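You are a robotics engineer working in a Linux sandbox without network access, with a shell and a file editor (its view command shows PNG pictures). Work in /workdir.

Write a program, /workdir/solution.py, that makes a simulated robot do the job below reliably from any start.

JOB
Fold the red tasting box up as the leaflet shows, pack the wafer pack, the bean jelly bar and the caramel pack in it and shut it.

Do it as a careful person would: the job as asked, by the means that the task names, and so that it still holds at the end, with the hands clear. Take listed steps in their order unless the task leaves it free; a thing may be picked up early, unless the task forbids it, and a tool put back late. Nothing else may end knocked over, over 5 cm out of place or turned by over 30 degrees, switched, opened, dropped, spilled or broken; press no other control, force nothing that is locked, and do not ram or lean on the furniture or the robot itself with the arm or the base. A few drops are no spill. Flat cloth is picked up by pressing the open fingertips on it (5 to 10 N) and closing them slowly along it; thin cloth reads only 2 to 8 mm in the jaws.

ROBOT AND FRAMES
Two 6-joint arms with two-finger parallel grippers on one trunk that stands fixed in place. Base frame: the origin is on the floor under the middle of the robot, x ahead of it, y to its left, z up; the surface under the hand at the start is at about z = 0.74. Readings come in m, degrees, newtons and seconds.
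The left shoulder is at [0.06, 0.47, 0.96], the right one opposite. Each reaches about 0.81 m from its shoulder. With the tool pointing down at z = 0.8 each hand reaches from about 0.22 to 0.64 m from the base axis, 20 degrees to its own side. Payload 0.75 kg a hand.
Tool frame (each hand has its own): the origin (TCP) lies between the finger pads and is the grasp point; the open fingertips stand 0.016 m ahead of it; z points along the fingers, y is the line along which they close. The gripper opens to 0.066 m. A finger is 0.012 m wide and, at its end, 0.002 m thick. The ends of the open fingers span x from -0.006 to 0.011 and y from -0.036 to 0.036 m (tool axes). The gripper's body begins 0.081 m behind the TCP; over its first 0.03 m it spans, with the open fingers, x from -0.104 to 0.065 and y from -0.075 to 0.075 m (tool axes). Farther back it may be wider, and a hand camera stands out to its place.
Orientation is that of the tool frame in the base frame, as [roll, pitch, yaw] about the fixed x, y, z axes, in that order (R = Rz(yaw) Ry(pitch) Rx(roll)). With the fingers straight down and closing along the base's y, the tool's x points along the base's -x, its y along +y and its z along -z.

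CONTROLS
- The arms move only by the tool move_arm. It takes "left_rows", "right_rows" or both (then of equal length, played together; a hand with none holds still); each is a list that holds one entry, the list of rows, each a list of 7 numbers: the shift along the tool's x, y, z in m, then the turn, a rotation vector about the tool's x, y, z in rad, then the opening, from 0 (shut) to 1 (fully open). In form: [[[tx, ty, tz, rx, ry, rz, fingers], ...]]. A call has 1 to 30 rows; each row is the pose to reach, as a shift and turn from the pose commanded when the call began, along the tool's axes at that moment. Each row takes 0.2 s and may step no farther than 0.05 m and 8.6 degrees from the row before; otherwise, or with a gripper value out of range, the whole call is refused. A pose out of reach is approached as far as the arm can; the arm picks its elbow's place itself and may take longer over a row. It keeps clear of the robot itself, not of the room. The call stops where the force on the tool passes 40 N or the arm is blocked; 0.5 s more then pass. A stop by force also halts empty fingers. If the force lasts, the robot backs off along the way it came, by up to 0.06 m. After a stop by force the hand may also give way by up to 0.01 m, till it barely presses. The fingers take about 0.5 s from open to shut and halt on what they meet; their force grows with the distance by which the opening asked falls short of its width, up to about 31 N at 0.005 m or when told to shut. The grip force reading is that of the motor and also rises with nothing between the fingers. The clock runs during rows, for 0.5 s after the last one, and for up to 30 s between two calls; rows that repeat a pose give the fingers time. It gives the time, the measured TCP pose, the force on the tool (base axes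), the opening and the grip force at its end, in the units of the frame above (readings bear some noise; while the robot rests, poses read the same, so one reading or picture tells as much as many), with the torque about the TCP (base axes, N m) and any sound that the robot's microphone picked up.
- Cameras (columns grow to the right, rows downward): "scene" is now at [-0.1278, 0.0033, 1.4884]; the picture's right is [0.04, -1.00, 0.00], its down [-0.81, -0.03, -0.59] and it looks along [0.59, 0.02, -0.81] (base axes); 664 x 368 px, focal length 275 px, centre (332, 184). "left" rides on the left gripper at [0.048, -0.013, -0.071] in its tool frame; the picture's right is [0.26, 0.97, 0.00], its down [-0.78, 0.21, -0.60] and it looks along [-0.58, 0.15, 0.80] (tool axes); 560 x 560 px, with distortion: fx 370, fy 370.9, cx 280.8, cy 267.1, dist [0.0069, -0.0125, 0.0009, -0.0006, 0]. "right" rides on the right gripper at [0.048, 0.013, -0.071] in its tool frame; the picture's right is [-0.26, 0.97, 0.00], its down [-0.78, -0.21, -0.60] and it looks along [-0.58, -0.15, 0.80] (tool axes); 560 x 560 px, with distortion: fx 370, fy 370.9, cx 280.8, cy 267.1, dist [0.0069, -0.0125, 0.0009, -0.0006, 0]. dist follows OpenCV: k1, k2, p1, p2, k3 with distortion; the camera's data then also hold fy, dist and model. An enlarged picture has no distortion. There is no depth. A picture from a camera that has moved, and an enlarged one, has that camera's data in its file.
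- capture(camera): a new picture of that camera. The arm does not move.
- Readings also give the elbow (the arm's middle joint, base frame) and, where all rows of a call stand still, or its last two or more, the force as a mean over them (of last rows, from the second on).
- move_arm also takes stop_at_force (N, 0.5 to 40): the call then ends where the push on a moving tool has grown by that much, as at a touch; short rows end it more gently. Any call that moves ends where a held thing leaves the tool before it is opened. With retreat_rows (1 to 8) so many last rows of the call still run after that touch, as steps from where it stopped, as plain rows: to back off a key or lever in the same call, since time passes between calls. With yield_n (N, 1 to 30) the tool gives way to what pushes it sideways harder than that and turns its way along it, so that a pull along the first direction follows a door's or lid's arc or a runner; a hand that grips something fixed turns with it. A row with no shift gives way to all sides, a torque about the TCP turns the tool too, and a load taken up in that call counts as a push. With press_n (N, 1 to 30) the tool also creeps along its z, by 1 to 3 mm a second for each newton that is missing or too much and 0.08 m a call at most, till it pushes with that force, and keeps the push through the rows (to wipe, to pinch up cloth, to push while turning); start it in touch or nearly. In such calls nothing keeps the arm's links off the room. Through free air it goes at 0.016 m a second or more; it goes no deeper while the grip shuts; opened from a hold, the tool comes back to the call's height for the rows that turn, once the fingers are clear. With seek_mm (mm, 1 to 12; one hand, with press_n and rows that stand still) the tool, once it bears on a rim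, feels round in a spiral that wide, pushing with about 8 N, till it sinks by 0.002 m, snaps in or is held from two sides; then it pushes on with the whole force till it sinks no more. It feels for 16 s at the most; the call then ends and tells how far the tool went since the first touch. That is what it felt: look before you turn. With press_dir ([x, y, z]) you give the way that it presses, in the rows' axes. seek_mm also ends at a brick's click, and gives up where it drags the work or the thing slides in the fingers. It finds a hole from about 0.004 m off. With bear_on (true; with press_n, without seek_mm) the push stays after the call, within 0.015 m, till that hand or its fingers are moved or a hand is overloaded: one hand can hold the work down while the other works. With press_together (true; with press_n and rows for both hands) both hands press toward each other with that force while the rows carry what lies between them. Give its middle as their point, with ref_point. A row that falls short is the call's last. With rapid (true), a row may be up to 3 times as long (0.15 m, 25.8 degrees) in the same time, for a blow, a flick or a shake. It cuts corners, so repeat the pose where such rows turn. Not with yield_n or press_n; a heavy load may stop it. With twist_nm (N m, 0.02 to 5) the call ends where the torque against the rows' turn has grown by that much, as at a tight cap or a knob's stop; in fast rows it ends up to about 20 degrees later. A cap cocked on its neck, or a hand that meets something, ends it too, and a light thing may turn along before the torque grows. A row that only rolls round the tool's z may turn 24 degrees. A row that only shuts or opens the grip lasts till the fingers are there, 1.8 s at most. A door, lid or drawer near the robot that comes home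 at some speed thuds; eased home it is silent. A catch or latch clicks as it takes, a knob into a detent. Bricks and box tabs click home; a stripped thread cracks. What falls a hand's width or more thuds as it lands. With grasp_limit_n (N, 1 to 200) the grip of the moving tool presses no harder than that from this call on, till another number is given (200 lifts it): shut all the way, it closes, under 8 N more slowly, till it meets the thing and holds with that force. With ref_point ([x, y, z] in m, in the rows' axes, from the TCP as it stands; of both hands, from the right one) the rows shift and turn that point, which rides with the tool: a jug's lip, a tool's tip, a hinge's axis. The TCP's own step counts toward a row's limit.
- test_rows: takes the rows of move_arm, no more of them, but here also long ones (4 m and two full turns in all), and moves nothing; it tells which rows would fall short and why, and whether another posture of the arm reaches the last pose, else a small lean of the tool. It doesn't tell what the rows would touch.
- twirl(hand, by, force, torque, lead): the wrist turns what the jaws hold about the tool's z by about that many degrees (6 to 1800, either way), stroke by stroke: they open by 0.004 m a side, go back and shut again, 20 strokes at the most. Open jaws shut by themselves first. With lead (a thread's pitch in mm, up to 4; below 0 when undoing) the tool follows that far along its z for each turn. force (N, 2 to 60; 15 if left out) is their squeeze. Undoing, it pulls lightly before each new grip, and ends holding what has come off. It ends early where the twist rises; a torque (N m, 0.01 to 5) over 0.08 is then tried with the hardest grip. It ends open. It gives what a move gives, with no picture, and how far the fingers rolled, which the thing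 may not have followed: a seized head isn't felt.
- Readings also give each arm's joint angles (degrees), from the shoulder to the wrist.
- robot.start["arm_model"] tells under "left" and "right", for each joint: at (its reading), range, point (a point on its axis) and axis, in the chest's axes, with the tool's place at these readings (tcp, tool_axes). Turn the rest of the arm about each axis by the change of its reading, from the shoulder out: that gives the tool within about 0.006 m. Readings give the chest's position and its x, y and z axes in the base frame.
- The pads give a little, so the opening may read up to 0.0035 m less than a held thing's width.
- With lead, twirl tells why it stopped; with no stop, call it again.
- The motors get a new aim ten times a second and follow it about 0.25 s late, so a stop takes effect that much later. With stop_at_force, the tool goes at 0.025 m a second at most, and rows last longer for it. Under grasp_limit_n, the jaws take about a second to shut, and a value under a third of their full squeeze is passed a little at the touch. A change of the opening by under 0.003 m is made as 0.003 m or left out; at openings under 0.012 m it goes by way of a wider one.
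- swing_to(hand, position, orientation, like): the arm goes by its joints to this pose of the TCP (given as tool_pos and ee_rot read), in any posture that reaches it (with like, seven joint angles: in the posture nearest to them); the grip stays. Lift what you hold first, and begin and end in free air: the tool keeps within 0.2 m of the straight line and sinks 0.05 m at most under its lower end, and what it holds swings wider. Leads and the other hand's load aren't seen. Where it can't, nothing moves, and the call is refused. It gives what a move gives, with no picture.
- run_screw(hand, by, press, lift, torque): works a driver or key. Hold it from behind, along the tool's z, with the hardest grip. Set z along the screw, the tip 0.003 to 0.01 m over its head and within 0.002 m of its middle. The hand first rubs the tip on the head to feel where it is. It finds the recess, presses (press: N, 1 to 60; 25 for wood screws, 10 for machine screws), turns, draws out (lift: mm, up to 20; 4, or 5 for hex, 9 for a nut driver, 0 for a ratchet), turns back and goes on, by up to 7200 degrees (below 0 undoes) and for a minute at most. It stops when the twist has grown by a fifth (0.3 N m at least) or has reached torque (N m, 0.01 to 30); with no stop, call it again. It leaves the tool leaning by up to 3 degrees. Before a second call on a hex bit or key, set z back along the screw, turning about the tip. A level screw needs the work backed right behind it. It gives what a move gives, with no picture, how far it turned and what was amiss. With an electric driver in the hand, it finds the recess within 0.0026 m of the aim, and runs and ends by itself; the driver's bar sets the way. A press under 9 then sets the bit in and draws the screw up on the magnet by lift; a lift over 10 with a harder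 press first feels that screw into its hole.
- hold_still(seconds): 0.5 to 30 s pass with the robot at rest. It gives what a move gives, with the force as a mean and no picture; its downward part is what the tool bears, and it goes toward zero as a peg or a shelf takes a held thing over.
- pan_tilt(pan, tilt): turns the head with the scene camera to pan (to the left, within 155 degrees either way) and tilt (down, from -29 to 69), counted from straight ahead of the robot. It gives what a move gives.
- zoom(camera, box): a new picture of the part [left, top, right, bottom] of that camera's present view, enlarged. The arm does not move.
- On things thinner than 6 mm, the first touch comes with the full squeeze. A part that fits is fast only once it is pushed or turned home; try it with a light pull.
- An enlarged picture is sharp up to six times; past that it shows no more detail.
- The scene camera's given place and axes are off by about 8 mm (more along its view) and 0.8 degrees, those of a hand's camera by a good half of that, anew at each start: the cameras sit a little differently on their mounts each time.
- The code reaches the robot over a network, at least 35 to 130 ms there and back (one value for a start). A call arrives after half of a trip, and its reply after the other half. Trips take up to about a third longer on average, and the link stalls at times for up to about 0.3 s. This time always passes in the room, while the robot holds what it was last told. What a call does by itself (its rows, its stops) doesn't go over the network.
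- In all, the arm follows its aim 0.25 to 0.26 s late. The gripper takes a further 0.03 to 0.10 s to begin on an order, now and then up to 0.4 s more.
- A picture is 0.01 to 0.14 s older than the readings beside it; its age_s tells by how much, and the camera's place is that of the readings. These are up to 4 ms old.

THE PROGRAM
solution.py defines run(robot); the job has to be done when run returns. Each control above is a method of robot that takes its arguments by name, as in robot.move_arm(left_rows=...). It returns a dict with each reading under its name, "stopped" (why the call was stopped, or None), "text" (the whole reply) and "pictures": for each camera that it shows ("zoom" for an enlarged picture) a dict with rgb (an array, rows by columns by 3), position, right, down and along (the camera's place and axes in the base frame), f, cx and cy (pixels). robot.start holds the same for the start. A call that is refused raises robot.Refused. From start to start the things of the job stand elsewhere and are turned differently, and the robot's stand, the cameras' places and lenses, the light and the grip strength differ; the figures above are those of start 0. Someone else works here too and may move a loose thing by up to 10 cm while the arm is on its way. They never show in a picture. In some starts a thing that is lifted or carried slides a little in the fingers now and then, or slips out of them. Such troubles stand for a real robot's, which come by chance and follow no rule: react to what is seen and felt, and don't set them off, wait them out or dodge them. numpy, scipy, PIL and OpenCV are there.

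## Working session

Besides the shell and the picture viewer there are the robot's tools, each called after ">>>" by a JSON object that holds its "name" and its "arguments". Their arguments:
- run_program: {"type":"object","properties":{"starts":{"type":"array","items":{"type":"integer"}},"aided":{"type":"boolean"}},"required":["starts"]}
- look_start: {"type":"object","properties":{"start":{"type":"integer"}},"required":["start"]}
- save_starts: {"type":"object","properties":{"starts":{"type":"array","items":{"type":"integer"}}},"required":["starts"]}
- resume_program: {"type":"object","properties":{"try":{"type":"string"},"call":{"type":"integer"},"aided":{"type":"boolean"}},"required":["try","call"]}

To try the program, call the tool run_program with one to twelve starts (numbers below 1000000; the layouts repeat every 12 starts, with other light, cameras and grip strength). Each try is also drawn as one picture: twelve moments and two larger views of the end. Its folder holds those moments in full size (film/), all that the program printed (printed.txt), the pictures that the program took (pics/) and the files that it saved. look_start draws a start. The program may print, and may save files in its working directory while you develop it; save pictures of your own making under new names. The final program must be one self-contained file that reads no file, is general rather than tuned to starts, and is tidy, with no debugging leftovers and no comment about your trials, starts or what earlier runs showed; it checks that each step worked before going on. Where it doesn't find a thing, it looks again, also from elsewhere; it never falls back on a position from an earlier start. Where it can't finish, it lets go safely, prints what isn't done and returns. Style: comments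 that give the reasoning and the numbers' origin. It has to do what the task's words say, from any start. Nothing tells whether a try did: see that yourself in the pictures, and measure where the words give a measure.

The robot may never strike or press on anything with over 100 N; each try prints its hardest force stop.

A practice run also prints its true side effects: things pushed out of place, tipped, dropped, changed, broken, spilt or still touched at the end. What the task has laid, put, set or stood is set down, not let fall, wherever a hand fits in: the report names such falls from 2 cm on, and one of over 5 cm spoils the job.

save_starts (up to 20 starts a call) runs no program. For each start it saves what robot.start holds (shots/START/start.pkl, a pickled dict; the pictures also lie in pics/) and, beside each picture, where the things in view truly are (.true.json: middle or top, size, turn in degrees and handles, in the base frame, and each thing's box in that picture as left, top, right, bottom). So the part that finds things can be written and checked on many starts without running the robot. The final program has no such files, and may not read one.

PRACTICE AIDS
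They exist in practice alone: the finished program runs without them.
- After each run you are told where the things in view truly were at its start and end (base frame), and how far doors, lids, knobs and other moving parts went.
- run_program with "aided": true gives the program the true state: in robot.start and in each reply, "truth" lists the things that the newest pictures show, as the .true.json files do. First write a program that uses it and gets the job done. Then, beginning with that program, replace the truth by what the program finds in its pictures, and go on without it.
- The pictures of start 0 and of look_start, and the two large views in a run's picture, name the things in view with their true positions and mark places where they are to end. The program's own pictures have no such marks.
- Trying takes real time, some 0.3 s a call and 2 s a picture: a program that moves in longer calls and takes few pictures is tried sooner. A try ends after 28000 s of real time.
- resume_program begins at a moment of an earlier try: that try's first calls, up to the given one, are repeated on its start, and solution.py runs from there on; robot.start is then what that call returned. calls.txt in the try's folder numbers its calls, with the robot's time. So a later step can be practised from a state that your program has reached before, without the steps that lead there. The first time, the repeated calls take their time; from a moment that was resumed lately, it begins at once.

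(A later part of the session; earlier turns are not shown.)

```bash
cd /workdir; cat src/30_sight.py
```

```text
# ---------------------------------------------------------------- seeing the box

class View:
    """A picture and its camera. The lenses' distortion is under half a pixel and is left out."""

    def __init__(self, picture):
        self.rgb = picture["rgb"].astype(np.float32)
        self.p = np.array(picture["position"], float)
        self.R = Rotation.from_matrix(np.transpose([picture[k] for k in ("right", "down", "along")])).as_matrix()
        self.f = np.array([picture["f"], picture.get("fy", picture["f"])])
        self.centre = np.array([picture["cx"], picture["cy"]]) - 0.5

    def corrected(self, error):
        """The view with its camera shifted by error[:3] and turned by error[3:] (base axes)."""
        other = copy.copy(self)
        other.p, other.R = self.p + error[:3], rotation(error[3:]) @ self.R
        return other

    def project(self, points):
        local = (points - self.p) @ self.R
        return self.centre + self.f * local[..., :2] / local[..., 2:]

    def on_plane(self, pixels, height):
        """Where the rays of these pixels meet a level plane."""
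        rays = np.insert((pixels - self.centre) / self.f, 2, 1, axis=-1) @ self.R.T
        return self.p + rays * (height - self.p[2]) / np.minimum(rays[..., 2:], -0.05)

    def redness(self):
        """1 on the card's faces, 0 on its cut edges and the table, 0.5 at their border."""
        chroma = (self.rgb[..., 0] - self.rgb[..., 1]) / (self.rgb.sum(axis=2) + 20)
        red = chroma[chroma > 0.15]
        if red.size < 500:
            return np.zeros_like(chroma)
        # Half card and half bright table give 0.45 of the card's chroma.
        return np.interp(chroma / np.median(red), (0.05, 0.45, 0.9), (0, 0.5, 1)).astype(np.float32)


def largest_blob(mask):
    joined = cv2.morphologyEx(mask.astype(np.uint8), cv2.MORPH_CLOSE, np.ones((7, 7), np.uint8))
    count, labels, stats, _ = cv2.connectedComponentsWithStats(joined)
    if count < 2:
        return np.zeros(mask.shape, bool)
    return labels == 1 + np.argmax(stats[1:, cv2.CC_STAT_AREA])


def centroid(image):
    return np.array(ndimage.center_of_mass(image))[::-1]


def jacobian(residuals, deltas):
    """Central differences with steps of about a pixel, which the default ones would not see."""
    return lambda x: np.column_stack([(residuals(x + d) - residuals(x - d)) / (2 * d.sum())
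                                      for d in np.diag(deltas)])


class Pattern:
    """The cutting pattern as maps (4 cells to the mm) and as short pieces of cut edge."""
    CELLS, CORNER = 4, np.array([-250, -330])

    def __init__(self):
        self.outlines = [np.array(panel[3], float) for panel in PANELS.values()]
        self.panel = np.zeros((800 * self.CELLS, 500 * self.CELLS), np.uint8)
        slots = [np.array(SLOT, float), np.array(mirrored(SLOT), float)]
        for number, outline in [*enumerate(self.outlines, 1), *((0, slot) for slot in slots)]:
            cv2.fillPoly(self.panel, [np.round(16 * self.cell(outline)).astype(np.int32)], number, shift=4)
        card = (self.panel > 0).astype(np.uint8)
        self.distance = (cv2.distanceTransform(1 - card, cv2.DIST_L2, 5)
                         - cv2.distanceTransform(card, cv2.DIST_L2, 5)) / self.CELLS
        pieces = [(0, np.insert(slot, 2, HALF_CARD, axis=1), Z) for slot in slots]
        for number, outline in enumerate(self.outlines):
            for a, b in zip(outline, np.roll(outline, -1, axis=0)):
                outward = unit([b[1] - a[1], a[0] - b[0], 0])
                ends = np.linspace(a, b, 2 + int(np.linalg.norm(b - a) / 8))
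                for c, d in zip(ends, ends[1:]):
                    if self.panel_at((c + d) / 2 + outward[:2]) == 0:
                        # The red of the faces bleeds over half of the edge's thickness.
                        corners = [(*c, -0.7), (*d, -0.7), (*d, 0.7), (*c, 0.7)]
                        pieces.append((number, corners, outward))
        self.owner, self.pieces, self.outward = (np.array(column) for column in zip(*pieces))

    def cell(self, points):
        return (points - self.CORNER) * self.CELLS - 0.5

    def panel_at(self, points):
        cell = np.clip(np.round(self.cell(points)), 0, np.array(self.panel.shape[::-1]) - 1).astype(int)
        return self.panel[cell[..., 1], cell[..., 0]]

    def distance_at(self, points):
        """Millimetres from the blank's outline, below 0 inside it."""
        return ndimage.map_coordinates(self.distance, self.cell(points).T[::-1], order=1, mode="nearest")

    def draw(self, box, view):
        """The redness that this box would show: all faces, less the cut edges in sight."""
        R, p = (np.array(column) for column in zip(*box.frames().values()))
        height, width = view.rgb.shape[:2]
        canvas = np.zeros((2 * height, 2 * width), np.uint8)

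        def fine(points):
            return np.round(16 * (2 * view.project(points) + 0.5)).astype(np.int32)

        for i, outline in enumerate(self.outlines):
            for face in (-HALF_CARD, HALF_CARD):
                corners = p[i] + np.insert(outline, 2, face, axis=1) @ R[i].T * MM
                cv2.fillPoly(canvas, [fine(corners)], 255, shift=4)
        pieces = p[self.owner, None] + np.einsum("nij,nkj->nki", R[self.owner], self.pieces) * MM
        middles = pieces.mean(axis=1)
        facing = np.einsum("nij,nj,ni->n", R[self.owner], self.outward, view.p - middles) > 0
        # A piece is hidden where its ray to the camera passes through another panel.
        start = np.einsum("kij,nki->nkj", R, middles[facing, None] - p) / MM
        end = np.einsum("kij,ki->kj", R, view.p - p) / MM
        share = start[..., 2:] / (start[..., 2:] - end[:, 2:])
        crossed = self.panel_at((start + share * (end - start))[..., :2]) == np.arange(1, len(R) + 1)
        crossed &= (share[..., 0] > 0) & (share[..., 0] < 1) & (self.owner[facing, None] != np.arange(len(R)))
        cv2.fillPoly(canvas, list(fine(pieces[facing][~crossed.any(axis=1)])), 0, shift=4)
        return cv2.resize(canvas, (width, height), interpolation=cv2.INTER_AREA).astype(np.float32) / 255


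class BoxFit:
    """Finds the box's place and crease angles that best explain one scene picture."""

    def __init__(self, pattern, view):
        self.pattern, self.view = pattern, view
        redness = view.redness()
        # The leaflet's drawings are red too, but they are small and apart from the box.
        self.blob = largest_blob(redness > 0.5)
        self.seen = redness * ndimage.binary_dilation(self.blob, iterations=3)
        # A pack says nothing about the card that it hides.
        packs = np.any([pack_colour(view, name) for name in PACKS], axis=0).astype(np.uint8)
        packs = cv2.morphologyEx(cv2.morphologyEx(packs, cv2.MORPH_OPEN, np.ones((3, 3), np.uint8)),
                                 cv2.MORPH_CLOSE, np.ones((21, 21), np.uint8))
        self.weight = 1 - cv2.dilate(packs, np.ones((5, 5), np.uint8)).astype(np.float32)

    def difference(self, box, blur=1.0):
        return cv2.GaussianBlur((self.pattern.draw(box, self.view) - self.seen) * self.weight, (0, 0), blur)

    def cost(self, box, blur=1.0):
        return cv2.norm(self.difference(box, blur), cv2.NORM_L2SQR)

    def mismatch(self, box):
        """The share of the box's picture that is not explained, thin lines apart."""
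        return np.count_nonzero(np.abs(self.difference(box, 2.0)) > 0.5) / max(1, np.count_nonzero(self.blob))

    def relocate(self, box, turns):
        """Try these turns of the box, each with its centroid laid on the one seen."""
        tried = []
        for turn in turns:
            place = box.place + [0, 0, turn]
            for _ in range(2):
                drawn = self.pattern.draw(Box(*place, box.angles), self.view)
                seen, now = self.view.on_plane(np.array([centroid(self.seen), centroid(drawn + 1e-9)]), TABLE)
                place[:2] += (seen - now)[:2]
            tried.append(Box(*place, box.angles))
        return min(tried, key=lambda b: self.cost(b, 4.0))

    def scan(self, box, creases):
        """Try each of these creases over its whole range, the others staying as they are.

        A panel can show nearly the same outline at two angles, so the best three
        valleys are each searched to the bottom, and the one expected gets a head start.
        """
        for name in creases:
            def cost(angle, blur=1.0):
                return self.cost(box.folded({name: angle}), blur) + 0.3 * abs(angle - box[name])
            angles = np.arange(-4, 125, 4)
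            costs = np.array([cost(angle, 2.0) for angle in angles])
            valleys = [i for i in np.argsort(costs) if costs[i] <= costs[max(0, i - 1):i + 2].min()][:3]
            close = [box[name]] + [angles[i] + k for i in valleys for k in range(-3, 4)]
            box = box.folded({name: float(min(close, key=cost))})
        return box

    def refine(self, box, blur, creases=CREASES):
        """Gauss-Newton steps; a weak spring keeps hidden creases at their present angle."""
        start = np.array([*box.place, *(box[name] for name in creases)])
        deltas = blur * np.array([MM, MM, 0.4] + [2.0] * len(creases))
        spring = np.array([0, 0, 0] + [0.1] * len(creases)) * deltas ** 2

        def made(x):
            return Box(*x[:3], {**box.angles, **dict(zip(creases, x[3:]))})

        def image(x):
            return self.difference(made(x), blur).ravel()

        def total(x):
            return self.cost(made(x), blur) + spring @ ((x - start) / deltas) ** 2

        x = start
        for _ in range(4):
            J = np.array([(image(x + d) - image(x - d)) / 2 for d in np.diag(deltas)])
            step = -np.linalg.solve(J @ J.T + np.diag(spring + 1e-3), J @ image(x) + spring * (x - start) / deltas)
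            x = min((x + k * step * deltas for k in (0, 0.5, 1, 2)), key=total)
            if np.abs(step).max() < 0.15:
                break
        return made(x)

    def fit(self, guess, creases):
        """The box near this guess; the creases named may have any angle."""
        nearest = self.refine(self.refine(self.refine(guess, 4.0, creases), 2.0), 1.0)
        if not creases:
            return nearest
        tried = [nearest]
        for box in (guess, nearest):
            box = self.refine(self.scan(box, creases), 2.5, creases)
            tried.append(self.refine(self.refine(self.scan(box, creases), 2.0), 1.0))
        return min(tried, key=self.cost)


def camera_error(pattern, view, blank, spread, expected=(0,) * 6):
    """The camera's error that lays the flat blank's outline on the one seen.

    `spread` is how far its place and direction may be from those expected. Returns the
    error, its information matrix and the outline's median misfit in pixels.
    """
    red = (cv2.GaussianBlur(view.redness(), (0, 0), 0.8) > 0.5).astype(np.uint8)
    # The black fingers hide part of the card, and their edges are not its outline.
    dark = ((view.rgb.max(axis=2) < 75) & (red == 0)).astype(np.uint8)
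    usable = cv2.dilate(cv2.morphologyEx(dark, cv2.MORPH_OPEN, np.ones((9, 9), np.uint8)),
                        np.ones((15, 15), np.uint8)) == 0
    usable = np.pad(usable[4:-4, 4:-4], 4)
    contours = [c[:, 0] for c in cv2.findContours(red, cv2.RETR_LIST, cv2.CHAIN_APPROX_NONE)[0] if len(c) > 60]
    outline = np.vstack(contours + [np.zeros((0, 2), int)])
    outline = outline[usable[outline[:, 1], outline[:, 0]]]
    if len(outline) < 200:
        return np.zeros(6), np.zeros((6, 6)), np.inf
    grid = 8 * np.argwhere(usable[::8, ::8])[:, ::-1]
    inside = 2.0 * red[grid[:, 1], grid[:, 0]] - 1
    spread = np.repeat(spread, 3)

    def misfit(error, pixels):
        moved = view.corrected(error)
        points = moved.on_plane(pixels, TABLE + 2 * HALF_CARD * MM)
        scale = moved.f[0] * MM / ((points - moved.p) @ moved.R[:, 2])
        return pattern.distance_at(((points - blank.p) @ blank.R)[:, :2] / MM) * scale

    def by_area(error):
        return np.r_[np.maximum(misfit(error, grid) * inside, 0), 4 * (error - expected) / spread]

    def by_outline(error):
        return np.r_[misfit(error, outline), 0.5 * (error - expected) / spread]

    # The areas pull in from afar; the outline then gives the precision.
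    error, deltas = np.array(expected, float), [2e-4] * 3 + [5e-4] * 3
    for residuals, scale in ((by_area, 15), (by_outline, 5), (by_outline, 1.5)):
        error = least_squares(residuals, error, jacobian(residuals, deltas), loss="cauchy",
                              f_scale=scale, x_scale=spread, max_nfev=30).x
    rest = np.abs(by_outline(error))
    J = jacobian(by_outline, deltas)(error)[rest < 2]
    # Neighbouring outline pixels err alike: about twenty of them count as one.
    return error, J.T @ J / 20, np.median(rest)


# ---------------------------------------------------------------- seeing the packs

# name: length, width and height in mm; the wrapper's range of hue and its least saturation
PACKS = {
    "wafer pack": ((125, 46, 21), (38, 62, 0.48)),
    "bean jelly bar": ((110, 34, 20), (80, 155, 0.30)),
    "caramel pack": ((85, 44, 19), (195, 240, 0.30)),
}


def pack_colour(view, name):
    hue, saturation, value = cv2.split(cv2.cvtColor(view.rgb, cv2.COLOR_RGB2HSV))
    low, high, least = PACKS[name][1]
    return (hue > low) & (hue < high) & (saturation > least) & (value > 30)


@dataclass
class Pack:
    """A pack: the middle of its underside, the turn of its length, and its size as it lies."""
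    foot: np.ndarray
    yaw: float
    size: np.ndarray
    misfit: float = 0.0

    @property
    def along(self):
        return toward(X, Y, self.yaw)

    def corners(self):
        unit_box = np.array([(x, y, z) for x in (-0.5, 0.5) for y in (-0.5, 0.5) for z in (0, 1)])
        return self.foot + (unit_box * self.size) @ turned(Z, self.yaw).T


def fit_pack(view, pixels, size, height):
    """The block of this size, lying at this height, whose picture has these pixels' hull."""
    directions = np.array([toward(X, Y, a)[:2] for a in range(0, 360, 10)]).T
    reach = (pixels @ directions).max(axis=0)
    points = view.on_plane(pixels, height + size[2] / 2)[:, :2]
    along = np.linalg.eigh(np.cov(points.T))[1][:, 1]
    per_pixel = np.linalg.norm(view.p - [*points[0], height]) / view.f[0] / MM

    def made(x):
        return Pack(np.array([x[0] * MM, x[1] * MM, height]), x[2], size)

    def residuals(x):
        # x[3] is how much of the border the colour test takes away.
        drawn = (view.project(made(x).corners()) @ directions).max(axis=0)
        return np.r_[(drawn - reach) * per_pixel - x[3], 3 * (x[3] - 0.5 * per_pixel)]

    start = [*points.mean(axis=0) / MM, np.degrees(np.arctan2(along[1], along[0])), 0]
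    result = least_squares(residuals, start, loss="soft_l1", f_scale=0.7)
    return replace(made(result.x), misfit=np.abs(result.fun).mean())


def packs_in(view, name, height):
    """Each patch of this pack's colour, fitted as the pack lying flat or on its side."""
    length, width, thickness = np.array(PACKS[name][0]) * MM
    pixel = np.linalg.norm(view.p - view.on_plane(np.array(view.rgb.shape[1::-1]) / 2, height)) / view.f[0]
    # Thin lines of the same hue go; the patches that the print leaves are joined.
    mask = pack_colour(view, name).astype(np.uint8)
    mask = cv2.morphologyEx(mask, cv2.MORPH_OPEN, np.ones((2 + int(0.0015 / pixel),) * 2, np.uint8)) & mask
    joined = cv2.dilate(mask, np.ones((1 + int(0.008 / pixel),) * 2, np.uint8))
    count, labels = cv2.connectedComponents(joined)
    found = []
    for label in range(1, count):
        pixels = np.argwhere((labels == label) & (mask > 0))[:, ::-1].astype(float)
        if 0.12 < len(pixels) * pixel ** 2 / (length * width) < 2.5:
            found += [fit_pack(view, pixels, np.array(size), height)
                      for size in ((length, width, thickness), (length, thickness, width))]
    return found


class Eye:
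    """The scene camera, turned once toward the work and then left alone."""

    def __init__(self, rig):
        self.rig, self.pattern, self.error = rig, Pattern(), np.zeros(6)
        line = np.array([0.42, 0.08, TABLE]) - rig.robot.start["pictures"]["scene"]["position"]
        rig.call("pan_tilt", pan=float(np.degrees(np.arctan2(line[1], line[0]))),
                 tilt=float(np.degrees(np.arctan2(-line[2], np.hypot(*line[:2])))))
        self.whole = View(rig.call("capture", camera="scene")["pictures"]["scene"])

    def zoom(self, point, half_width):
        whole = self.whole.corrected(self.error)
        size = np.array(whole.rgb.shape[1::-1])
        half = size * min(0.5, half_width * whole.f[0] / ((point - whole.p) @ whole.R[:, 2]) / size[0])
        middle = np.clip(whole.project(point), half, size - half)
        return self.window([*(middle - half).tolist(), *(middle + half).tolist()])

    def window(self, corners):
        view = View(self.rig.call("zoom", camera="scene", box=corners)["pictures"]["zoom"])
        view.corners = corners
        return view.corrected(self.error)

    def overview(self):
        """All of the table that the hands can reach."""
        return self.zoom(np.array([0.46, 0.08, TABLE]), 0.62)

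    def find_blank(self):
        fit = BoxFit(self.pattern, self.overview())
        if np.count_nonzero(fit.blob) < 2000:
            raise Hitch("the blank is not in sight")
        blank = Box(*fit.view.on_plane(centroid(fit.seen), TABLE)[:2], 0)
        blank = fit.refine(fit.relocate(blank, range(-180, 180, 10)), 3.0, [])
        fit = BoxFit(self.pattern, self.zoom(blank.at(0, 70), 0.36))
        blank = fit.refine(blank, 2.0, [])
        if fit.mismatch(blank) > 0.05:
            raise Hitch("the red thing in sight is not the flat blank")
        return blank

    def calibrate(self, blank):
        """Correct the camera so that it sees the flat blank where it is known to be."""
        view = self.zoom(blank.at(0, 70), 0.34)
        error = camera_error(self.pattern, view, blank, (0.010, np.radians(0.8)))[0]
        self.error = np.r_[self.error[:3] + error[:3], rotation_vector(rotation(error[3:]) @ rotation(self.error[3:]))]

    def measure(self, guesses, creases):
        """The box as it is now. It is near one of the guesses, but for these creases."""
        for _ in range(3):
            aimed = guesses[0]
            self.last = self.zoom(aimed.at(0, 70, 20), 0.34)
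            fit = BoxFit(self.pattern, self.last)
            if np.count_nonzero(fit.blob) < 2000:
                fit = BoxFit(self.pattern, self.overview())
                if np.count_nonzero(fit.blob) < 500:
                    raise GiveUp("the box is no longer in sight")
            box = min((fit.fit(guess, creases) for guess in guesses), key=fit.cost)
            if fit.mismatch(box) > 0.01:
                moved = [fit.fit(fit.relocate(guess, range(-60, 61, 6)), creases) for guess in guesses]
                box = min(box, *moved, key=fit.cost)
            if fit.mismatch(box) > 0.01:
                box = min(box, fit.fit(box, CREASES), key=fit.cost)
            if box.distance_to(aimed) < 0.05:
                break
            guesses = [box]
        return box

    def has_moved(self, before, colour):
        """Whether a thing's colour now shows where it did not. The hands can only hide some."""
        then, now = colour(before), colour(self.window(before.corners))
        new = now & ~ndimage.binary_dilation(ndimage.binary_closing(then, iterations=4) | then, iterations=4)
        return np.count_nonzero(ndimage.binary_opening(new, iterations=1)) > 120

    def find_pack(self, name, height=TABLE):
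        """The pack on the part of the table that is in reach, or None."""
        def in_reach(pack):
            return (pack.foot[0] > 0.2 and pack.foot[1] > -0.45
                    and min(np.linalg.norm((pack.foot - s)[:2]) for s in SHOULDER.values()) < 0.85)
        rough = [pack for pack in packs_in(self.overview(), name, height) if in_reach(pack)]
        for guess in sorted(rough, key=lambda pack: pack.misfit)[:3]:
            pack = self.find_pack_near(name, guess.foot)
            if pack:
                return pack
        return None

    def find_pack_near(self, name, foot):
        self.last = self.zoom(foot, 0.2)
        near = [pack for pack in packs_in(self.last, name, foot[2])
                if pack.misfit < 3.5 and np.linalg.norm(pack.foot - foot) < 0.08]
        return min(near, key=lambda pack: pack.misfit, default=None)
```

```bash
cd /workdir; cat src/40_calib.py; cat dev/box.py
```

```text
# ---------------------------------------------------------------- calibrating the arms

ROOM_PIVOT = np.array([0.42, 0.08, 0.0])    # the middle of the work; the room is turned about it


class Sighting:
    """A hand camera's picture of the flat blank, with the pose that the arm read."""

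    def __init__(self, hand, read, view, blank):
        self.hand, self.read, self.view, self.blank = hand, read, view, blank
        self.q = inverse(hand, *read)

    def match(self, pattern, spread, expected=(0,) * 6):
        self.error, information, misfit = camera_error(pattern, self.view, self.blank, spread, expected)
        self.good = misfit < 1.3
        # The model of the arm leaves about 0.6 mm and 0.15 degrees unexplained.
        floor = np.diag(np.repeat([0.0006, np.radians(0.15)], 3) ** 2)
        self.weight = np.zeros((6, 6))
        if self.good:
            self.weight = np.linalg.cholesky(np.linalg.inv(np.linalg.inv(information) + floor)).T

    def predicted(self, errors, room):
        """The camera's error that these errors of the arm and of the room would cause."""
        p, R = true_pose(self.hand, self.q, errors)
        lens = p + R @ (self.read[1].T @ (self.view.p - self.read[0]) + errors[12:15])
        back = rotation(-Z * room[2])
        lens = ROOM_PIVOT + back @ (lens - ROOM_PIVOT - [room[0], room[1], 0])
        return np.r_[lens - self.view.p, rotation_vector(back @ R @ rotation(errors[15:]) @ self.read[1].T)]


def sighting_postures(hand, blank, count=15):
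    """Varied postures over the work in which the hand's camera faces the blank."""
    side = 1 if hand == "left" else -1
    chance, postures = np.random.default_rng(1), []
    for _ in range(40000):
        q = np.radians(chance.uniform([20, -10, 40, -70, 25, -165], [75, 55, 120, 70, 100, 165]))
        q[0] *= -side
        p, R, points, _ = forward(hand, q)
        # High over the packs, and short of the leaflet that stands behind the work.
        if not (0.85 < p[2] < 0.96 and R[2, 2] < -0.75 and 0.27 < p[0] and max(p[0], points[3, 0]) < 0.48):
            continue
        # The camera's place, and the middle of what it sees past the fingers.
        lens, sight = p + R @ [0.048, -0.013 * side, -0.071], R @ unit([-0.36, 0.1 * side, 0.93])
        u, v, _ = blank.R.T @ (lens + sight * (TABLE - lens[2]) / min(sight[2], -0.1) - blank.p)
        if sight[2] < -0.7 and abs(u) < 0.09 and -0.13 < v < 0.25:
            postures.append(q)
            if len(postures) == count:
                break
    return sorted(postures, key=lambda q: q[5])


def take_sightings(rig, hand, blank):
    sightings = []
    for q in sighting_postures(hand, blank):
        try:
            rig.swing(hand, Pose(*forward(hand, q)[:2], FULL_GAP))
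        except Hitch:
            continue
        rig.wait(0.5)
        view = View(rig.call("capture", camera=hand)["pictures"][hand])
        sightings.append(Sighting(hand, rig.read(hand), view, blank))
    rig.park(hand)
    return sightings


def fit_arms(sightings):
    """Each arm's errors, and the shift and turn that the scene camera's room needs.

    An arm has six joint offsets, and a shift and a turn each of its base and of its
    camera's mount. Their spreads are those of the errors that this robot is said to have.
    """
    degree = np.radians(1)
    arm = np.repeat([3 * degree, 3 * degree, 0.003, 0.5 * degree, 0.004, 0.5 * degree], 3)
    spread = np.r_[arm, arm, 0.015, 0.015, 1.5 * degree]

    def parts(x):
        x = x * spread
        return {"left": x[:18], "right": x[18:36]}, x[36:]

    def residuals(x):
        errors, room = parts(x)
        return np.concatenate([s.weight @ (s.predicted(errors[s.hand], room) - s.error)
                               for s in sightings if s.good] + [x])

    return parts(least_squares(residuals, np.zeros(len(spread)), loss="soft_l1", f_scale=1.5).x)


def calibrate(rig, eye):
    """Calibrate both arms and the scene camera on the flat blank, and return the blank."""
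    blank = eye.find_blank()
    eye.calibrate(blank)
    sightings = []
    for hand in HANDS:
        for _ in range(3):
            taken = take_sightings(rig, hand, blank)
            # They are worth nothing if someone has moved the blank in the meantime.
            now = Box(*eye.measure([blank], []).place)
            if now.distance_to(blank) < 0.003:
                sightings += taken
                break
            blank = now
    # The first fit tells where to look in the pictures that were too far off to match.
    for sighting in sightings:
        sighting.match(eye.pattern, (0.02, np.radians(4)))
    errors, room = fit_arms(sightings)
    for sighting in sightings:
        sighting.match(eye.pattern, (0.005, np.radians(1)), sighting.predicted(errors[sighting.hand], room))
    errors, room = fit_arms(sightings)
    for hand in HANDS:
        misfits = [np.linalg.norm((s.predicted(errors[hand], room) - s.error)[:3])
                   for s in sightings if s.good and s.hand == hand]
        if len(misfits) < 7 or np.median(misfits) > 0.004:
            raise Hitch(f"the {hand} hand's pictures do not match the blank")
    for hand, arm in rig.arms.items():
        arm.errors = errors[hand]
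    middle = ROOM_PIVOT + rotation(Z * room[2]) @ (blank.p - ROOM_PIVOT) + [room[0], room[1], 0]
    blank = Box(*middle[:2], blank.place[2] + np.degrees(room[2]))
    eye.calibrate(blank)
    return blank


Z=np.array([0,0,1.])
TRUE={'left side':'near','right side':'far','left back ear':'near_b','right back ear':'far_b','left front ear':'near_f','right front ear':'far_f','front wall':'front','wall top':'rim','inner wall':'inner','back wall':'back','lid':'lid','left lid wing':'near_w','right lid wing':'far_w','lid flap':'flap'}
MID={'near':(-91.5,0),'far':(91.5,0),'near_b':(-116.8,78.2),'far_b':(116.8,78.2),'near_f':(-116.8,-78.2),'far_f':(116.8,-78.2),'front':(0,-81.5),'rim':(0,-130.6),'inner':(0,-137.5),'back':(0,81.5),'lid':(0,130.6),'near_w':(-87.1,207.4),'far_w':(87.1,207.4),'flap':(0,283.6)}
QUIET={}
class Box:
    def __init__(s): s.p=np.zeros(3); s.R=np.eye(3); s.ang={n:0.0 for n in HINGES}
    def frames(s,**ang): return panel_frames(s.R,s.p,{**s.ang,**ang})
    def at(s,u,v,z=0,panel='floor',**ang):
        R,p=s.frames(**ang)[panel]; return p+R@np.array([u,v,z])/1000
    def crease(s,name,along,**ang):
        par,pt,ax,_=PANELS[name]; R,p=s.frames(**ang)[par]; ax=np.array(ax,float)
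        c=np.array([pt[0],pt[1],0])+np.abs(ax)*along
        return p+R@c/1000,R@np.cross(Z,ax),R[:,2],R@ax
    def from_truth(s,truth):
        A=[];B=[]; piv={}
        for t in truth:
            if t['name']=='red tasting box': c=np.array(t['centre']); yaw=t['yaw']; s.tilt=t['tilt']
            n=TRUE.get(t['name'][16:])
            if n: s.ang[n]=t['now']; piv[n]=t['pivot']
        F=panel_frames(np.eye(3),np.zeros(3),s.ang)
        for n,pv in piv.items():
            R,p=F[n]; A.append((p+R@np.array([*MID[n],0])/1000)[:2]); B.append(pv[:2])
        if len(A)<3: s.p=np.zeros(3); return
        A=np.array(A);B=np.array(B); a=A-A.mean(0); b=B-B.mean(0)
        th=np.arctan2((a[:,0]*b[:,1]-a[:,1]*b[:,0]).sum(),(a*b).sum()); s.R=rz(th)
        s.p=np.array([*(B.mean(0)-s.R[:2,:2]@A.mean(0)),0.7415])
    def __str__(s): return f"{s.p[0]*1000:.0f},{s.p[1]*1000:.0f},{np.degrees(np.arctan2(s.R[1,0],s.R[0,0])):.1f} "+' '.join(f'{n}={a:.0f}' for n,a in s.ang.items() if abs(a-QUIET.get(n,0))>1.5)
class Way:
    def __init__(s,h,keys,cost=0.0,**more): s.h=h; s.keys=keys; s.cost=cost; s.checked=False; s.__dict__.update(more)
    def parts(s): return [hand_parts(p,R,g*GAP) for p,R,g,*_ in s.keys]
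def tight(gap,want=0.010): return max(0,1000*(want-gap))**2/4
class Job:
    def __init__(s,robot):
        globals()['JOB']=s; s.g=g=Rig(robot); s.box=Box()
        for h in HANDS: g.arm[h].cal=np.array(CAL[h]); g.arm[h].goal=g.pose(h)
        g.truth=s.state
        s.cam=g.call('capture',camera='scene')['pictures']['scene']; s.look()
    def state(s):
        s.seen=Box(); s.seen.ang=dict(getattr(s,'lastang',s.box.ang)); s.seen.from_truth(s.g.last.get('truth',[])); s.lastang=s.seen.ang
        return str(s.seen)
    def look(s):
        s.state()
        if s.seen.p[2]: s.box=s.seen
    def park(s,*hands):
        for h in hands or HANDS:
            spot=np.array([0.30,0.47 if h=='left' else -0.45,0.98])
            if np.linalg.norm(s.g.arm[h].goal[0]-spot)>0.01: s.rise(h); s.g.swing(h,spot,DOWN)
    def above(s,h,p,R,q,z=0.88):
        for k in (0.3,.6,1,1.5):
            top=np.array([*(p[:2]+k*0.1*unit(SH[h][:2]-p[:2])),max(z,p[2])])
            try: s.g.arm[h].solve(top,R,q); return top
            except ValueError: pass
        raise ValueError('no way up')
    def rise(s,h):
        a=s.g.arm[h]; p,R=a.goal
        if p[2]<0.875: s.g.go(h,s.above(h,p,R,a.q),R,F=np.zeros(3),step=0.03)
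    def reachable(s,ways):
        out=[]
        for w in ways:
            r=s.g.arm[w.h].plan(w.keys)
            if r: w.cost+=r[0]; w.q=r[1]; out.append(w)
        if not out: raise ValueError('no way to reach')
        return sorted(out,key=lambda w:w.cost)
    def check(s,w):
        if not w.checked:
            w.checked=True; w.solids=w.parts()
            w.cost+=max(sum(tight(x) for x in room_gap(A)) for A in w.solids)
            for F in getattr(w,'avoid',()):
                w.cost+=max(tight(min(card_gaps(A,F).values(),default=1),0.006) for A in w.solids)
        return w.cost
    def choose(s,ways):
        best=None
        for w in s.reachable(ways):
            if best and w.cost>=best.cost: break
            if s.check(w)<(best.cost if best else np.inf): best=w
        s.tell(best); return best
    def pair(s,first,second):
        best=(np.inf,); second=s.reachable(second)
        for _,a,b in sorted(((a.cost+b.cost,a,b) for a in s.reachable(first) for b in second),key=lambda x:x[0]):
            if _>=best[0]: break
            cost=s.check(a)+s.check(b)
            if cost<best[0]:
                gap=min(hands_gap(A,B) for A in a.solids for B in b.solids); cost+=tight(gap,0.02)
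                if cost<best[0]: best=(cost,a,b,gap)
        print('PLAN gap',round(best[3]*1000),round(best[0])); return best[1],best[2],best[0]
    def tell(s,w): R=w.keys[-1][1]; print('PLAN',w.h,round(w.cost,1),getattr(w,'tag',''),'z',R[:,2].round(1),'x',R[:,0].round(1))
    def enter(s,*ways):
        g=s.g
        for w in ways:
            p,R,grip=w.keys[0][:3]; s.rise(w.h); g.arm[w.h].width=None; g.arm[w.h].at=0
            g.swing(w.h,s.above(w.h,p,R,w.q),R,w.q)
        g.move({w.h:[(w.keys[0][0]+Z*max(0,0.84-w.keys[0][0][2]),*w.keys[0][1:3]),w.keys[0][:3]] for w in ways},step=0.03,grasp_limit_n=200)
        for w in ways: g.settle(w.h)
def tipped(tip,R,w=0.0,side=0):
    return tip-TIP*R[:,2]-side*w/2*R[:,1],R,w/GAP
def holds(J,h,spots,away,panel='floor',leans=(0,10,20,30,40),w=0.05,avoid=(),rolls=(0,180)):
    ways=[]; b=J.box
    for i,(u,v) in enumerate(spots):
        for lean in leans:
            for roll in rolls:
                a=np.radians(lean); R=frame(-Z*np.cos(a)-away*np.sin(a),np.cross(Z,away))@rz(np.radians(roll))
                tip=b.at(u,v); tip[2]=0.743+0.006*np.sin(a)
                ways.append(Way(h,[tipped(tip+Z*0.006,R,w),tipped(tip,R,w)],2*i+lean/10,tag=(u,v,lean,roll),avoid=avoid))
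    return ways
def press(J,w,N=10):
    J.g.move({w.h:[(*w.keys[1],-Z*k*N) for k in(0,.5,1)]},step=0.008)
def unpress(J,w):
    J.g.move({w.h:[(*w.keys[1],np.zeros(3)),(w.keys[1][0]+Z*0.02,*w.keys[1][1:]),(w.keys[1][0]+Z*0.07,*w.keys[1][1:])]},step=0.03)
def leaning(n,up,phi,lean,toward,sign):
    a,l=np.radians([phi,lean]); y=n*np.cos(a)+up*np.sin(a); z=n*np.sin(a)-up*np.cos(a)
    return frame(z*np.cos(l)-toward*np.sin(l),sign*y)
# panel: outward direction in the flat blank, distance of its free edge, creases that bend
EDGE={'near':((-1,0),140.8),'far':((1,0),140.8),'near_w':((-1,0),128),'far_w':((1,0),128),'flap':((0,1),324),'inner':((0,-1),183.8)}
OPEN=0.045
class Pad(Way):
    def __init__(s,J,h,name,along,lean,toward,sign,cost,states):
        s.box=b=J.box; s.name=name; s.lean=lean; s.toward=toward; s.sign=sign; s.tag=(along,lean)
        d,far=EDGE[name]; s.d=np.array([*d,0.]); s.edge=(s.d*far+np.abs(s.d[[1,0,2]])*along)/1000; s.n=b.R@s.d
        keys=[s.at({},out=7,rise=12),s.at({},out=7)]+[s.at(x) for x in states]
        if s.slope({})<4: keys.append(s.lift(LIFT[name]))
        Way.__init__(s,h,keys,cost)
    def place(s,ang):
        R,p=s.box.frames(**ang)[s.name]; return p+R@s.edge-T2*R[:,2],R@s.d,R[:,2]
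    def slope(s,ang):
        e=s.place(ang)[1]; return (np.degrees(np.arctan2(e[2],e@s.n))+45)%360-45
    def at(s,ang,out=0,rise=0,deep=12,phi=None):
        E,e,m=s.place(ang); th=s.slope(ang); w=np.interp(th,(50,110),(OPEN,0.014)); phi=-6 if phi is None else phi; f=np.radians(phi)
        R=leaning(s.n,Z,phi,s.lean,s.toward,s.sign); z=s.n*np.sin(f)-Z*np.cos(f); y=s.n*np.cos(f)+Z*np.sin(f)
        low=0.740+0.005*abs(R[2,0])
        tip=E+z*min(deep/1000,(E[2]-low)/np.cos(f)) if th-phi<90 else E-e*deep/1000
        return tipped(tip+(out*y+rise*Z)/1000,R,w,s.sign)
    def lift(s,ang,out=0,rise=0):
        p,R,g=s.at({},out,rise); E0=s.place({})[0]; E=s.place(ang)[0]
        turn=rotv(np.cross(s.n,Z)*np.radians(0.7*min(30,s.slope(ang)-s.slope({}))))
        return E+turn@(p-E0),turn@R,g
    def force(s,ang,along,across):
        _,e,m=s.place(ang); return -along*e+across*m
LIFT={'near':{'near':30},'far':{'far':30},'near_w':{'near_w':30},'far_w':{'far_w':30},'flap':{'flap':30},'inner':{'front':7,'rim':19,'inner':17}}
def pads(J,h,name,spots,leans,toward,states):
    return [Pad(J,h,name,along,lean,toward,sign,2*i+abs(lean)/3,states) for i,along in enumerate(spots) for lean in leans for sign in (1,-1)]
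def between(a,b,f): return {k:a[k]+(b[k]-a[k])*f for k in b}
def sprung(ang,now): return {k:max(now[k],0.58*(x-12)) for k,x in ang.items()}
def report(J,S,t):
    g=J.g; J.state(); p,R=g.pose(S.h); tip=p+TIP*R[:,2]+S.sign*g.r[S.h+'_grip_width']/2*R[:,1]; Rf,pf=J.seen.frames()[S.name]; x=((tip-pf)@Rf-S.edge)*1000
    print(g.n,t,'r%.1f ov%.1f'%(x@S.d,1.5-x[2]),'f',g.r[S.h+'_gripper_force'],'e',*np.round((p-g.arm[S.h].goal[0])*1000).astype(int),J.seen)
def braced(J,S,H,way,**k):
    way=[x if len(x)>3 else (*x,np.zeros(3)) for x in way]
    return J.g.move({S.h:way,H.h:[(*H.keys[1],-H.N*Z-0.55*x[3]*[1,1,0]) for x in way]},**k)
def prise(J,S,H,N=17):
    g=J.g; top=LIFT[S.name]; now={k:J.box.ang[k] for k in top}; zero=np.zeros(3)
    for i in range(2):
        braced(J,S,H,[S.at({},4,3),(*S.at({},3),-5*Z),(*S.at({}),-4*Z-3*S.n),(*S.at({}),-4*Z-10*S.n),(*S.at({}),-4*Z-N*S.n)],step=0.01); report(J,S,'load')
        way=[between(now,top,f) for f in(.25,.5,.75,1)]
        braced(J,S,H,[(*S.lift(x),S.force(x,N,min(3,1.5*(j+1)))) for j,x in enumerate(way)],turn=8); report(J,S,'lift')
        held=g.r[S.h+'_gripper_force']>2
        braced(J,S,H,[(*S.lift(x),S.force(x,n if held else 0,0)) for x,n in zip(way[-2::-1],(12,8,3))]+[S.lift(way[0],7,2),S.at({},7,4)],turn=8); report(J,S,'down')
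        if held: break
    J.box.ang.update(sprung({k:x-4 for k,x in top.items()},now))
def sweep(J,S,H,states):
    g=J.g; now={k:J.box.ang[k] for k in states[0]}; way=[]; N=np.interp(S.slope({}),(8,20,60),(14,7,2))
    braced(J,S,H,[S.at({},6),(*S.at({},3),-3*Z*(S.slope({})<12)),(*S.at({}),-N*S.n)],step=0.01); report(J,S,'touch')
    for a,b in zip([now]+states,states):
        n=1+int(abs(S.slope(b)-S.slope(a))/11); part=[between(a,b,(j+1)/n) for j in range(n)]; way+=part
        braced(J,S,H,[(*S.at(x),S.force(x,np.interp(S.slope(x),(20,70),(N,0)),3.5)) for x in part]); report(J,S,[round(x) for x in b.values()])
    return way
def ease(J,S,H,way):
    rest=S.slope(sprung(way[-1],J.box.ang)); back=[x for x in way[::-1] if S.slope(x)>rest-12]
    braced(J,S,H,[S.at(x) for x in back[2:-1:2]+back[-1:]]+[S.at(back[-1],6),S.at(back[-1],6,30)]); report(J,S,'off')
def turn_up(J,S,H,states):
    flat=S.place({})[0][2]<0.744
    J.enter(H,S); H.N=22 if flat else 16; press(J,H,H.N); J.g.arm[S.h].at=S.sign
    if flat: prise(J,S,H)
    return sweep(J,S,H,states)
def standing(J,*states,but=()):
    return [{k:F for k,F in J.box.frames(**x).items() if k not in but and F[0][2,2]<0.97} for x in states]
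def fold_side(J,name):
    U,V=J.box.R[:,0],J.box.R[:,1]; s=1 if name=='far' else -1; states=[{name:x} for x in(50,100,142) if x>J.box.ang[name]]
    avoid=[x for x in standing(J,{},states[-1]) if x]; best=None
    for h,o,k in(('left','right',1),('right','left',-1)):
        try: pair=J.pair(pads(J,h,name,(k*45,k*60),(0,10,20,30),k*V,states),[w for away in(-k*V,unit(-k*V-s*U)) for w in holds(J,o,[(-s*20,-k*25),(-s*20,-k*45)],away,avoid=avoid)])
        except ValueError: continue
        if best is None or pair[2]<best[2]: best=pair
    S,H,_=best; J.tell(S); J.tell(H)
    way=turn_up(J,S,H,states); x={name:148}
    J.g.move({S.h:[(*S.at(x),S.force(x,0,8))]}); J.g.call('hold_still',seconds=12); J.g.show(S.h,'dwell')
    ease(J,S,H,way); unpress(J,H)
def fold_lid_part(J,name,top):
    b=J.box; U,V=b.R[:,0],b.R[:,1]; states=[{name:x} for x in(50,100,top) if x>b.ang[name]]; avoid=standing(J,{},states[-1])
    back=unit([*(SH['right']-b.at(0,190))[:2],0]); s={'near_w':-1,'far_w':1,'flap':0}[name]
    ways=pads(J,'left',name,(235,250) if s else (0,),(0,8) if s else (0,),V if s else U,states)
    spots=[(-s*u,v) for u in (20,45) for v in(195,175)] if s else [(0,190),(0,180)]
    S,H,_=J.pair(ways,[w for away in(-V,back) for w in holds(J,'right',spots,away,leans=(30,38),w=0.04 if s else 0,avoid=avoid,rolls=(0,180) if s else range(0,360,45))]); J.tell(S); J.tell(H)
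    way=turn_up(J,S,H,states); J.g.call('hold_still',seconds=10); J.g.show(S.h,'dwell')
    ease(J,S,H,way); unpress(J,H)
class Pinch(Way):
    def __init__(s,J,h,name,point,into,sign,cost,states,w=0.04,back=0.025):
        s.box=J.box; s.name=name; s.point=np.array([*point,0])/1000; s.into=unit([*into,0]); s.sign=sign; s.states=states; s.tag=(point,into,sign)
        Way.__init__(s,h,[s.at(states[0],w,back)]+[s.at(states[0],w)]+[s.at(x) for x in states[1:]],cost)
    def at(s,ang,w=0.0,back=0.0):
        R,p=s.box.frames(**ang)[s.name]; z=R@s.into
        return p+R@s.point-back*z,frame(z,s.sign*R[:,2]),w/GAP
def steps(a,b,by=12):
    n=1+int(max(abs(b[k]-a[k]) for k in b)/by); return [between(a,b,(j+1)/n) for j in range(n)]
def fold_ear(J,name,top=147):
    g=J.g; b=J.box; V=b.R[:,1]; k=1 if name.endswith('b') else -1; h,o=('left','right') if k>0 else('right','left')
    side=name[:-2]; s=1 if side=='far' else -1; rest=0.63*(top-12)
    states=[{side:88,name:x} for x in(b.ang[name],50,100,top)]
    ways=[Pinch(J,h,name,(s*138,k*(78.2+36)),(-s*np.cos(t),k*np.sin(t)),sign,abs(t)*20,states,w=0.05) for t in np.radians((0,8,-8)) for sign in(1,-1)]
    S,H,_=J.pair(ways,holds(J,o,[(0,-k*40),(0,-k*60),(-s*30,-k*50)],-k*V,avoid=standing(J,{}))); J.tell(S); J.tell(H)
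    J.enter(H,S); press(J,H,10)
    g.move({h:[S.keys[1]]}); g.move({h:[S.at(states[0])]},grasp_limit_n=20); g.arm[h].width=0.05
    for a,c in zip(states,states[1:]): g.move({h:[S.at(x) for x in steps(a,c)]},turn=8)
    g.call('hold_still',seconds=8); end={side:88,name:rest}
    g.move({h:[S.at(x) for x in steps(states[-1],end)]},turn=8); g.arm[h].width=None
    g.move({h:[S.at(end,0.035),S.at(end,0.035,0.024)]}); g.show(h,'off'); unpress(J,H)
CHAIN=('front','rim','inner')
def chain_at(*a): return dict(zip(CHAIN,a))
def raise_front(J):
    U,V=J.box.R[:,0],J.box.R[:,1]; states=[chain_at(*a) for a in((30,20,18),(60,25,22),(88,32,28))]
    S,H,_=J.pair(pads(J,'right','inner',(0,),(0,10),U,states),holds(J,'left',[(0,20),(0,45),(0,65)],V,w=0.02,avoid=standing(J,{}))); J.tell(S); J.tell(H)
    ease(J,S,H,turn_up(J,S,H,states)); unpress(J,H)
class Roll(Way):
    def __init__(s,J,h,sign):
        s.box=J.box; s.sign=sign; now={k:J.box.ang[k] for k in CHAIN}
        s.stages=[(now,-25,52,42),(chain_at(88,26,22),-25,52,42),(chain_at(88,60,25),-25,60,42),(chain_at(88,95,26),-15,60,42),(chain_at(89,97,45),-5,48,42),(chain_at(89,97,62),2,34,42)]
        first=s.at(*s.stages[0],out=10)
        Way.__init__(s,h,[(first[0]+Z*0.02,*first[1:]),first]+[s.at(*x) for x in s.stages[1:]]+[tipped(s.box.at(0,-78,9),leaning(-s.box.R[:,1],Z,0,0,Z,sign))])
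    def at(s,ang,phi,w,r,out=0):
        F,p=s.box.frames(**ang)['inner']; V=s.box.R[:,1]; m=F[:,2]; R=leaning(-V,Z,phi,0,V,s.sign); point=p+F@np.array([0,-0.1375-r/1000,-T2])
        tip=point-m*0.02; P=SHEETS['inner']@F.T+p; lead='f-' if s.sign>0 else 'f+'
        for i in range(6): tip=tip+m*(gap_to(hand_parts(*tipped(tip,R,w/1000,-s.sign)[:2],w/1000)[lead],P)-T2)
        return tipped(tip-m*out/1000,R,w/1000,-s.sign)
def roll_front(J):
    g=J.g; V=J.box.R[:,1]
    S,H,_=J.pair([Roll(J,'right',sign) for sign in(1,-1)],holds(J,'left',[(0,20),(0,35),(0,50),(0,65)],V,w=0.02,avoid=standing(J,{}))); J.tell(S); J.tell(H)
    J.enter(H,S); press(J,H,16); h=S.h; g.arm[h].at=-S.sign; g.move({h:[S.keys[1]]})
    def show(t):
        p,R=g.pose(h); tip=p+TIP*R[:,2]-S.sign*g.r[h+'_grip_width']/2*R[:,1]; J.state(); F,o=J.seen.frames()['inner']
        g.show(h,f'{t} r{-((tip-o)@F)[1]*1000-137.5:.1f} z{tip[2]*1000-743:.1f}')
    for (a,*x0),(c,*x1) in zip(S.stages,S.stages[1:]):
        n=1+int(abs(sum(c.values())-sum(a.values()))/12); way=[]
        for f in np.arange(1,n+1)/n:
            x=between(a,c,f); m=J.box.frames(**x)['inner'][0][:,2]
            way.append((*S.at(x,*(np.array(x0)*(1-f)+np.array(x1)*f)),m*np.interp(sum(x.values()),(60,90,200),(1,3,4.5))))
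        g.move({h:way}); show(list(c.values()))
    p,R,w=S.keys[-2]; tip=J.box.at(0,-73,12); g.arm[h].width=0.2
    def rock(phi): return tipped(tip,leaning(-V,Z,phi,0,Z,S.sign))
    g.move({h:[(*rock(2),-4*V-3*Z)]*3},grasp_limit_n=200); show('shut'); tip=J.box.at(0,-77,12)
    for phi in(-12,4,-12,4):
        r=g.move({h:[(*rock(phi),0*Z)]*2},turn=4); show(phi)
        if phi>0 and g.r[h+'_grip_width']<0.0105: break
    p,R,_=rock(0)
    g.move({h:[(p,R,0,-6*Z),(p,R,0,-6*Z)]}); show('down'); g.arm[h].width=None
    g.move({h:[(p,R,0,0*Z),(p,R,0.4)]}); show('open')
    g.move({h:[(p+Z*0.05,R,0.6)]}); g.show(h,'up'); unpress(J,H)
def shift(J,x,y,yaw):
    g=J.g; b=J.box; goal=Box(); goal.p=np.array([x,y,b.p[2]]); goal.R=rz(np.radians(yaw)); ways=[]; up={'near':max(88,b.ang['near'])}
    for h in HANDS:
        for sign in(1,-1):
            S=Pinch(J,h,'near',(-138,0),(1,0),sign,0,[up]); S.box=goal; S.keys+=[S.at(up),S.at(up,0.04),S.at(up,0.04,0.025)]; ways.append(S)
    S=J.choose(ways); J.enter(S); g.move({S.h:[S.keys[1]]}); g.move({S.h:[(*S.keys[1][:2],0)]},grasp_limit_n=20); g.arm[S.h].width=0.05
    g.move({S.h:[S.keys[2]]},step=0.015,turn=4); g.settle(S.h); g.move({S.h:[S.keys[2]]}); g.show(S.h,'shift'); g.arm[S.h].width=None
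    g.move({S.h:S.keys[3:]})
def drag(J,x,y,yaw):
    g=J.g
    for i in range(2):
        J.look(); b=J.box; goal=Box(); goal.p=np.array([x,y,b.p[2]]); goal.R=rz(np.radians(yaw))
        if max(np.linalg.norm(b.at(0,v)-goal.at(0,v)) for v in(-100,250))<0.015: return
        ways=[J.choose([Way(h,[tipped(k.at(-30,v,1.5+dz),frame(-Z,k.R[:,1]),GAP) for k,dz in((b,15),(b,0),(goal,0),(goal,15))])]) for h,v in(('left',230),('right',-110))]
        J.enter(*ways)
        g.move({w.h:[(*w.keys[1],[0,0,0]),(*w.keys[1],-Z*4),(w.keys[2][0]+0.006*unit(w.keys[2][0]-w.keys[1][0]),*w.keys[2][1:]),(*w.keys[2],[0,0,0]),w.keys[3]] for w in ways},step=0.012); g.show('left','drag')
def see(J):
    J.park(); J.g.zoom_at(J.cam,J.box.at(0,60),0.33); J.look(); print(J.g.n,'SEE',J.box)
def resumed(robot,**ang):
    J=Job(robot); J.lastang.update(ang); QUIET.update(ang)
    for h in HANDS:
        p,R=J.g.pose(h); J.g.swing(h,p+Z*0.01,R,J.g.q(h))
    see(J); return J
```

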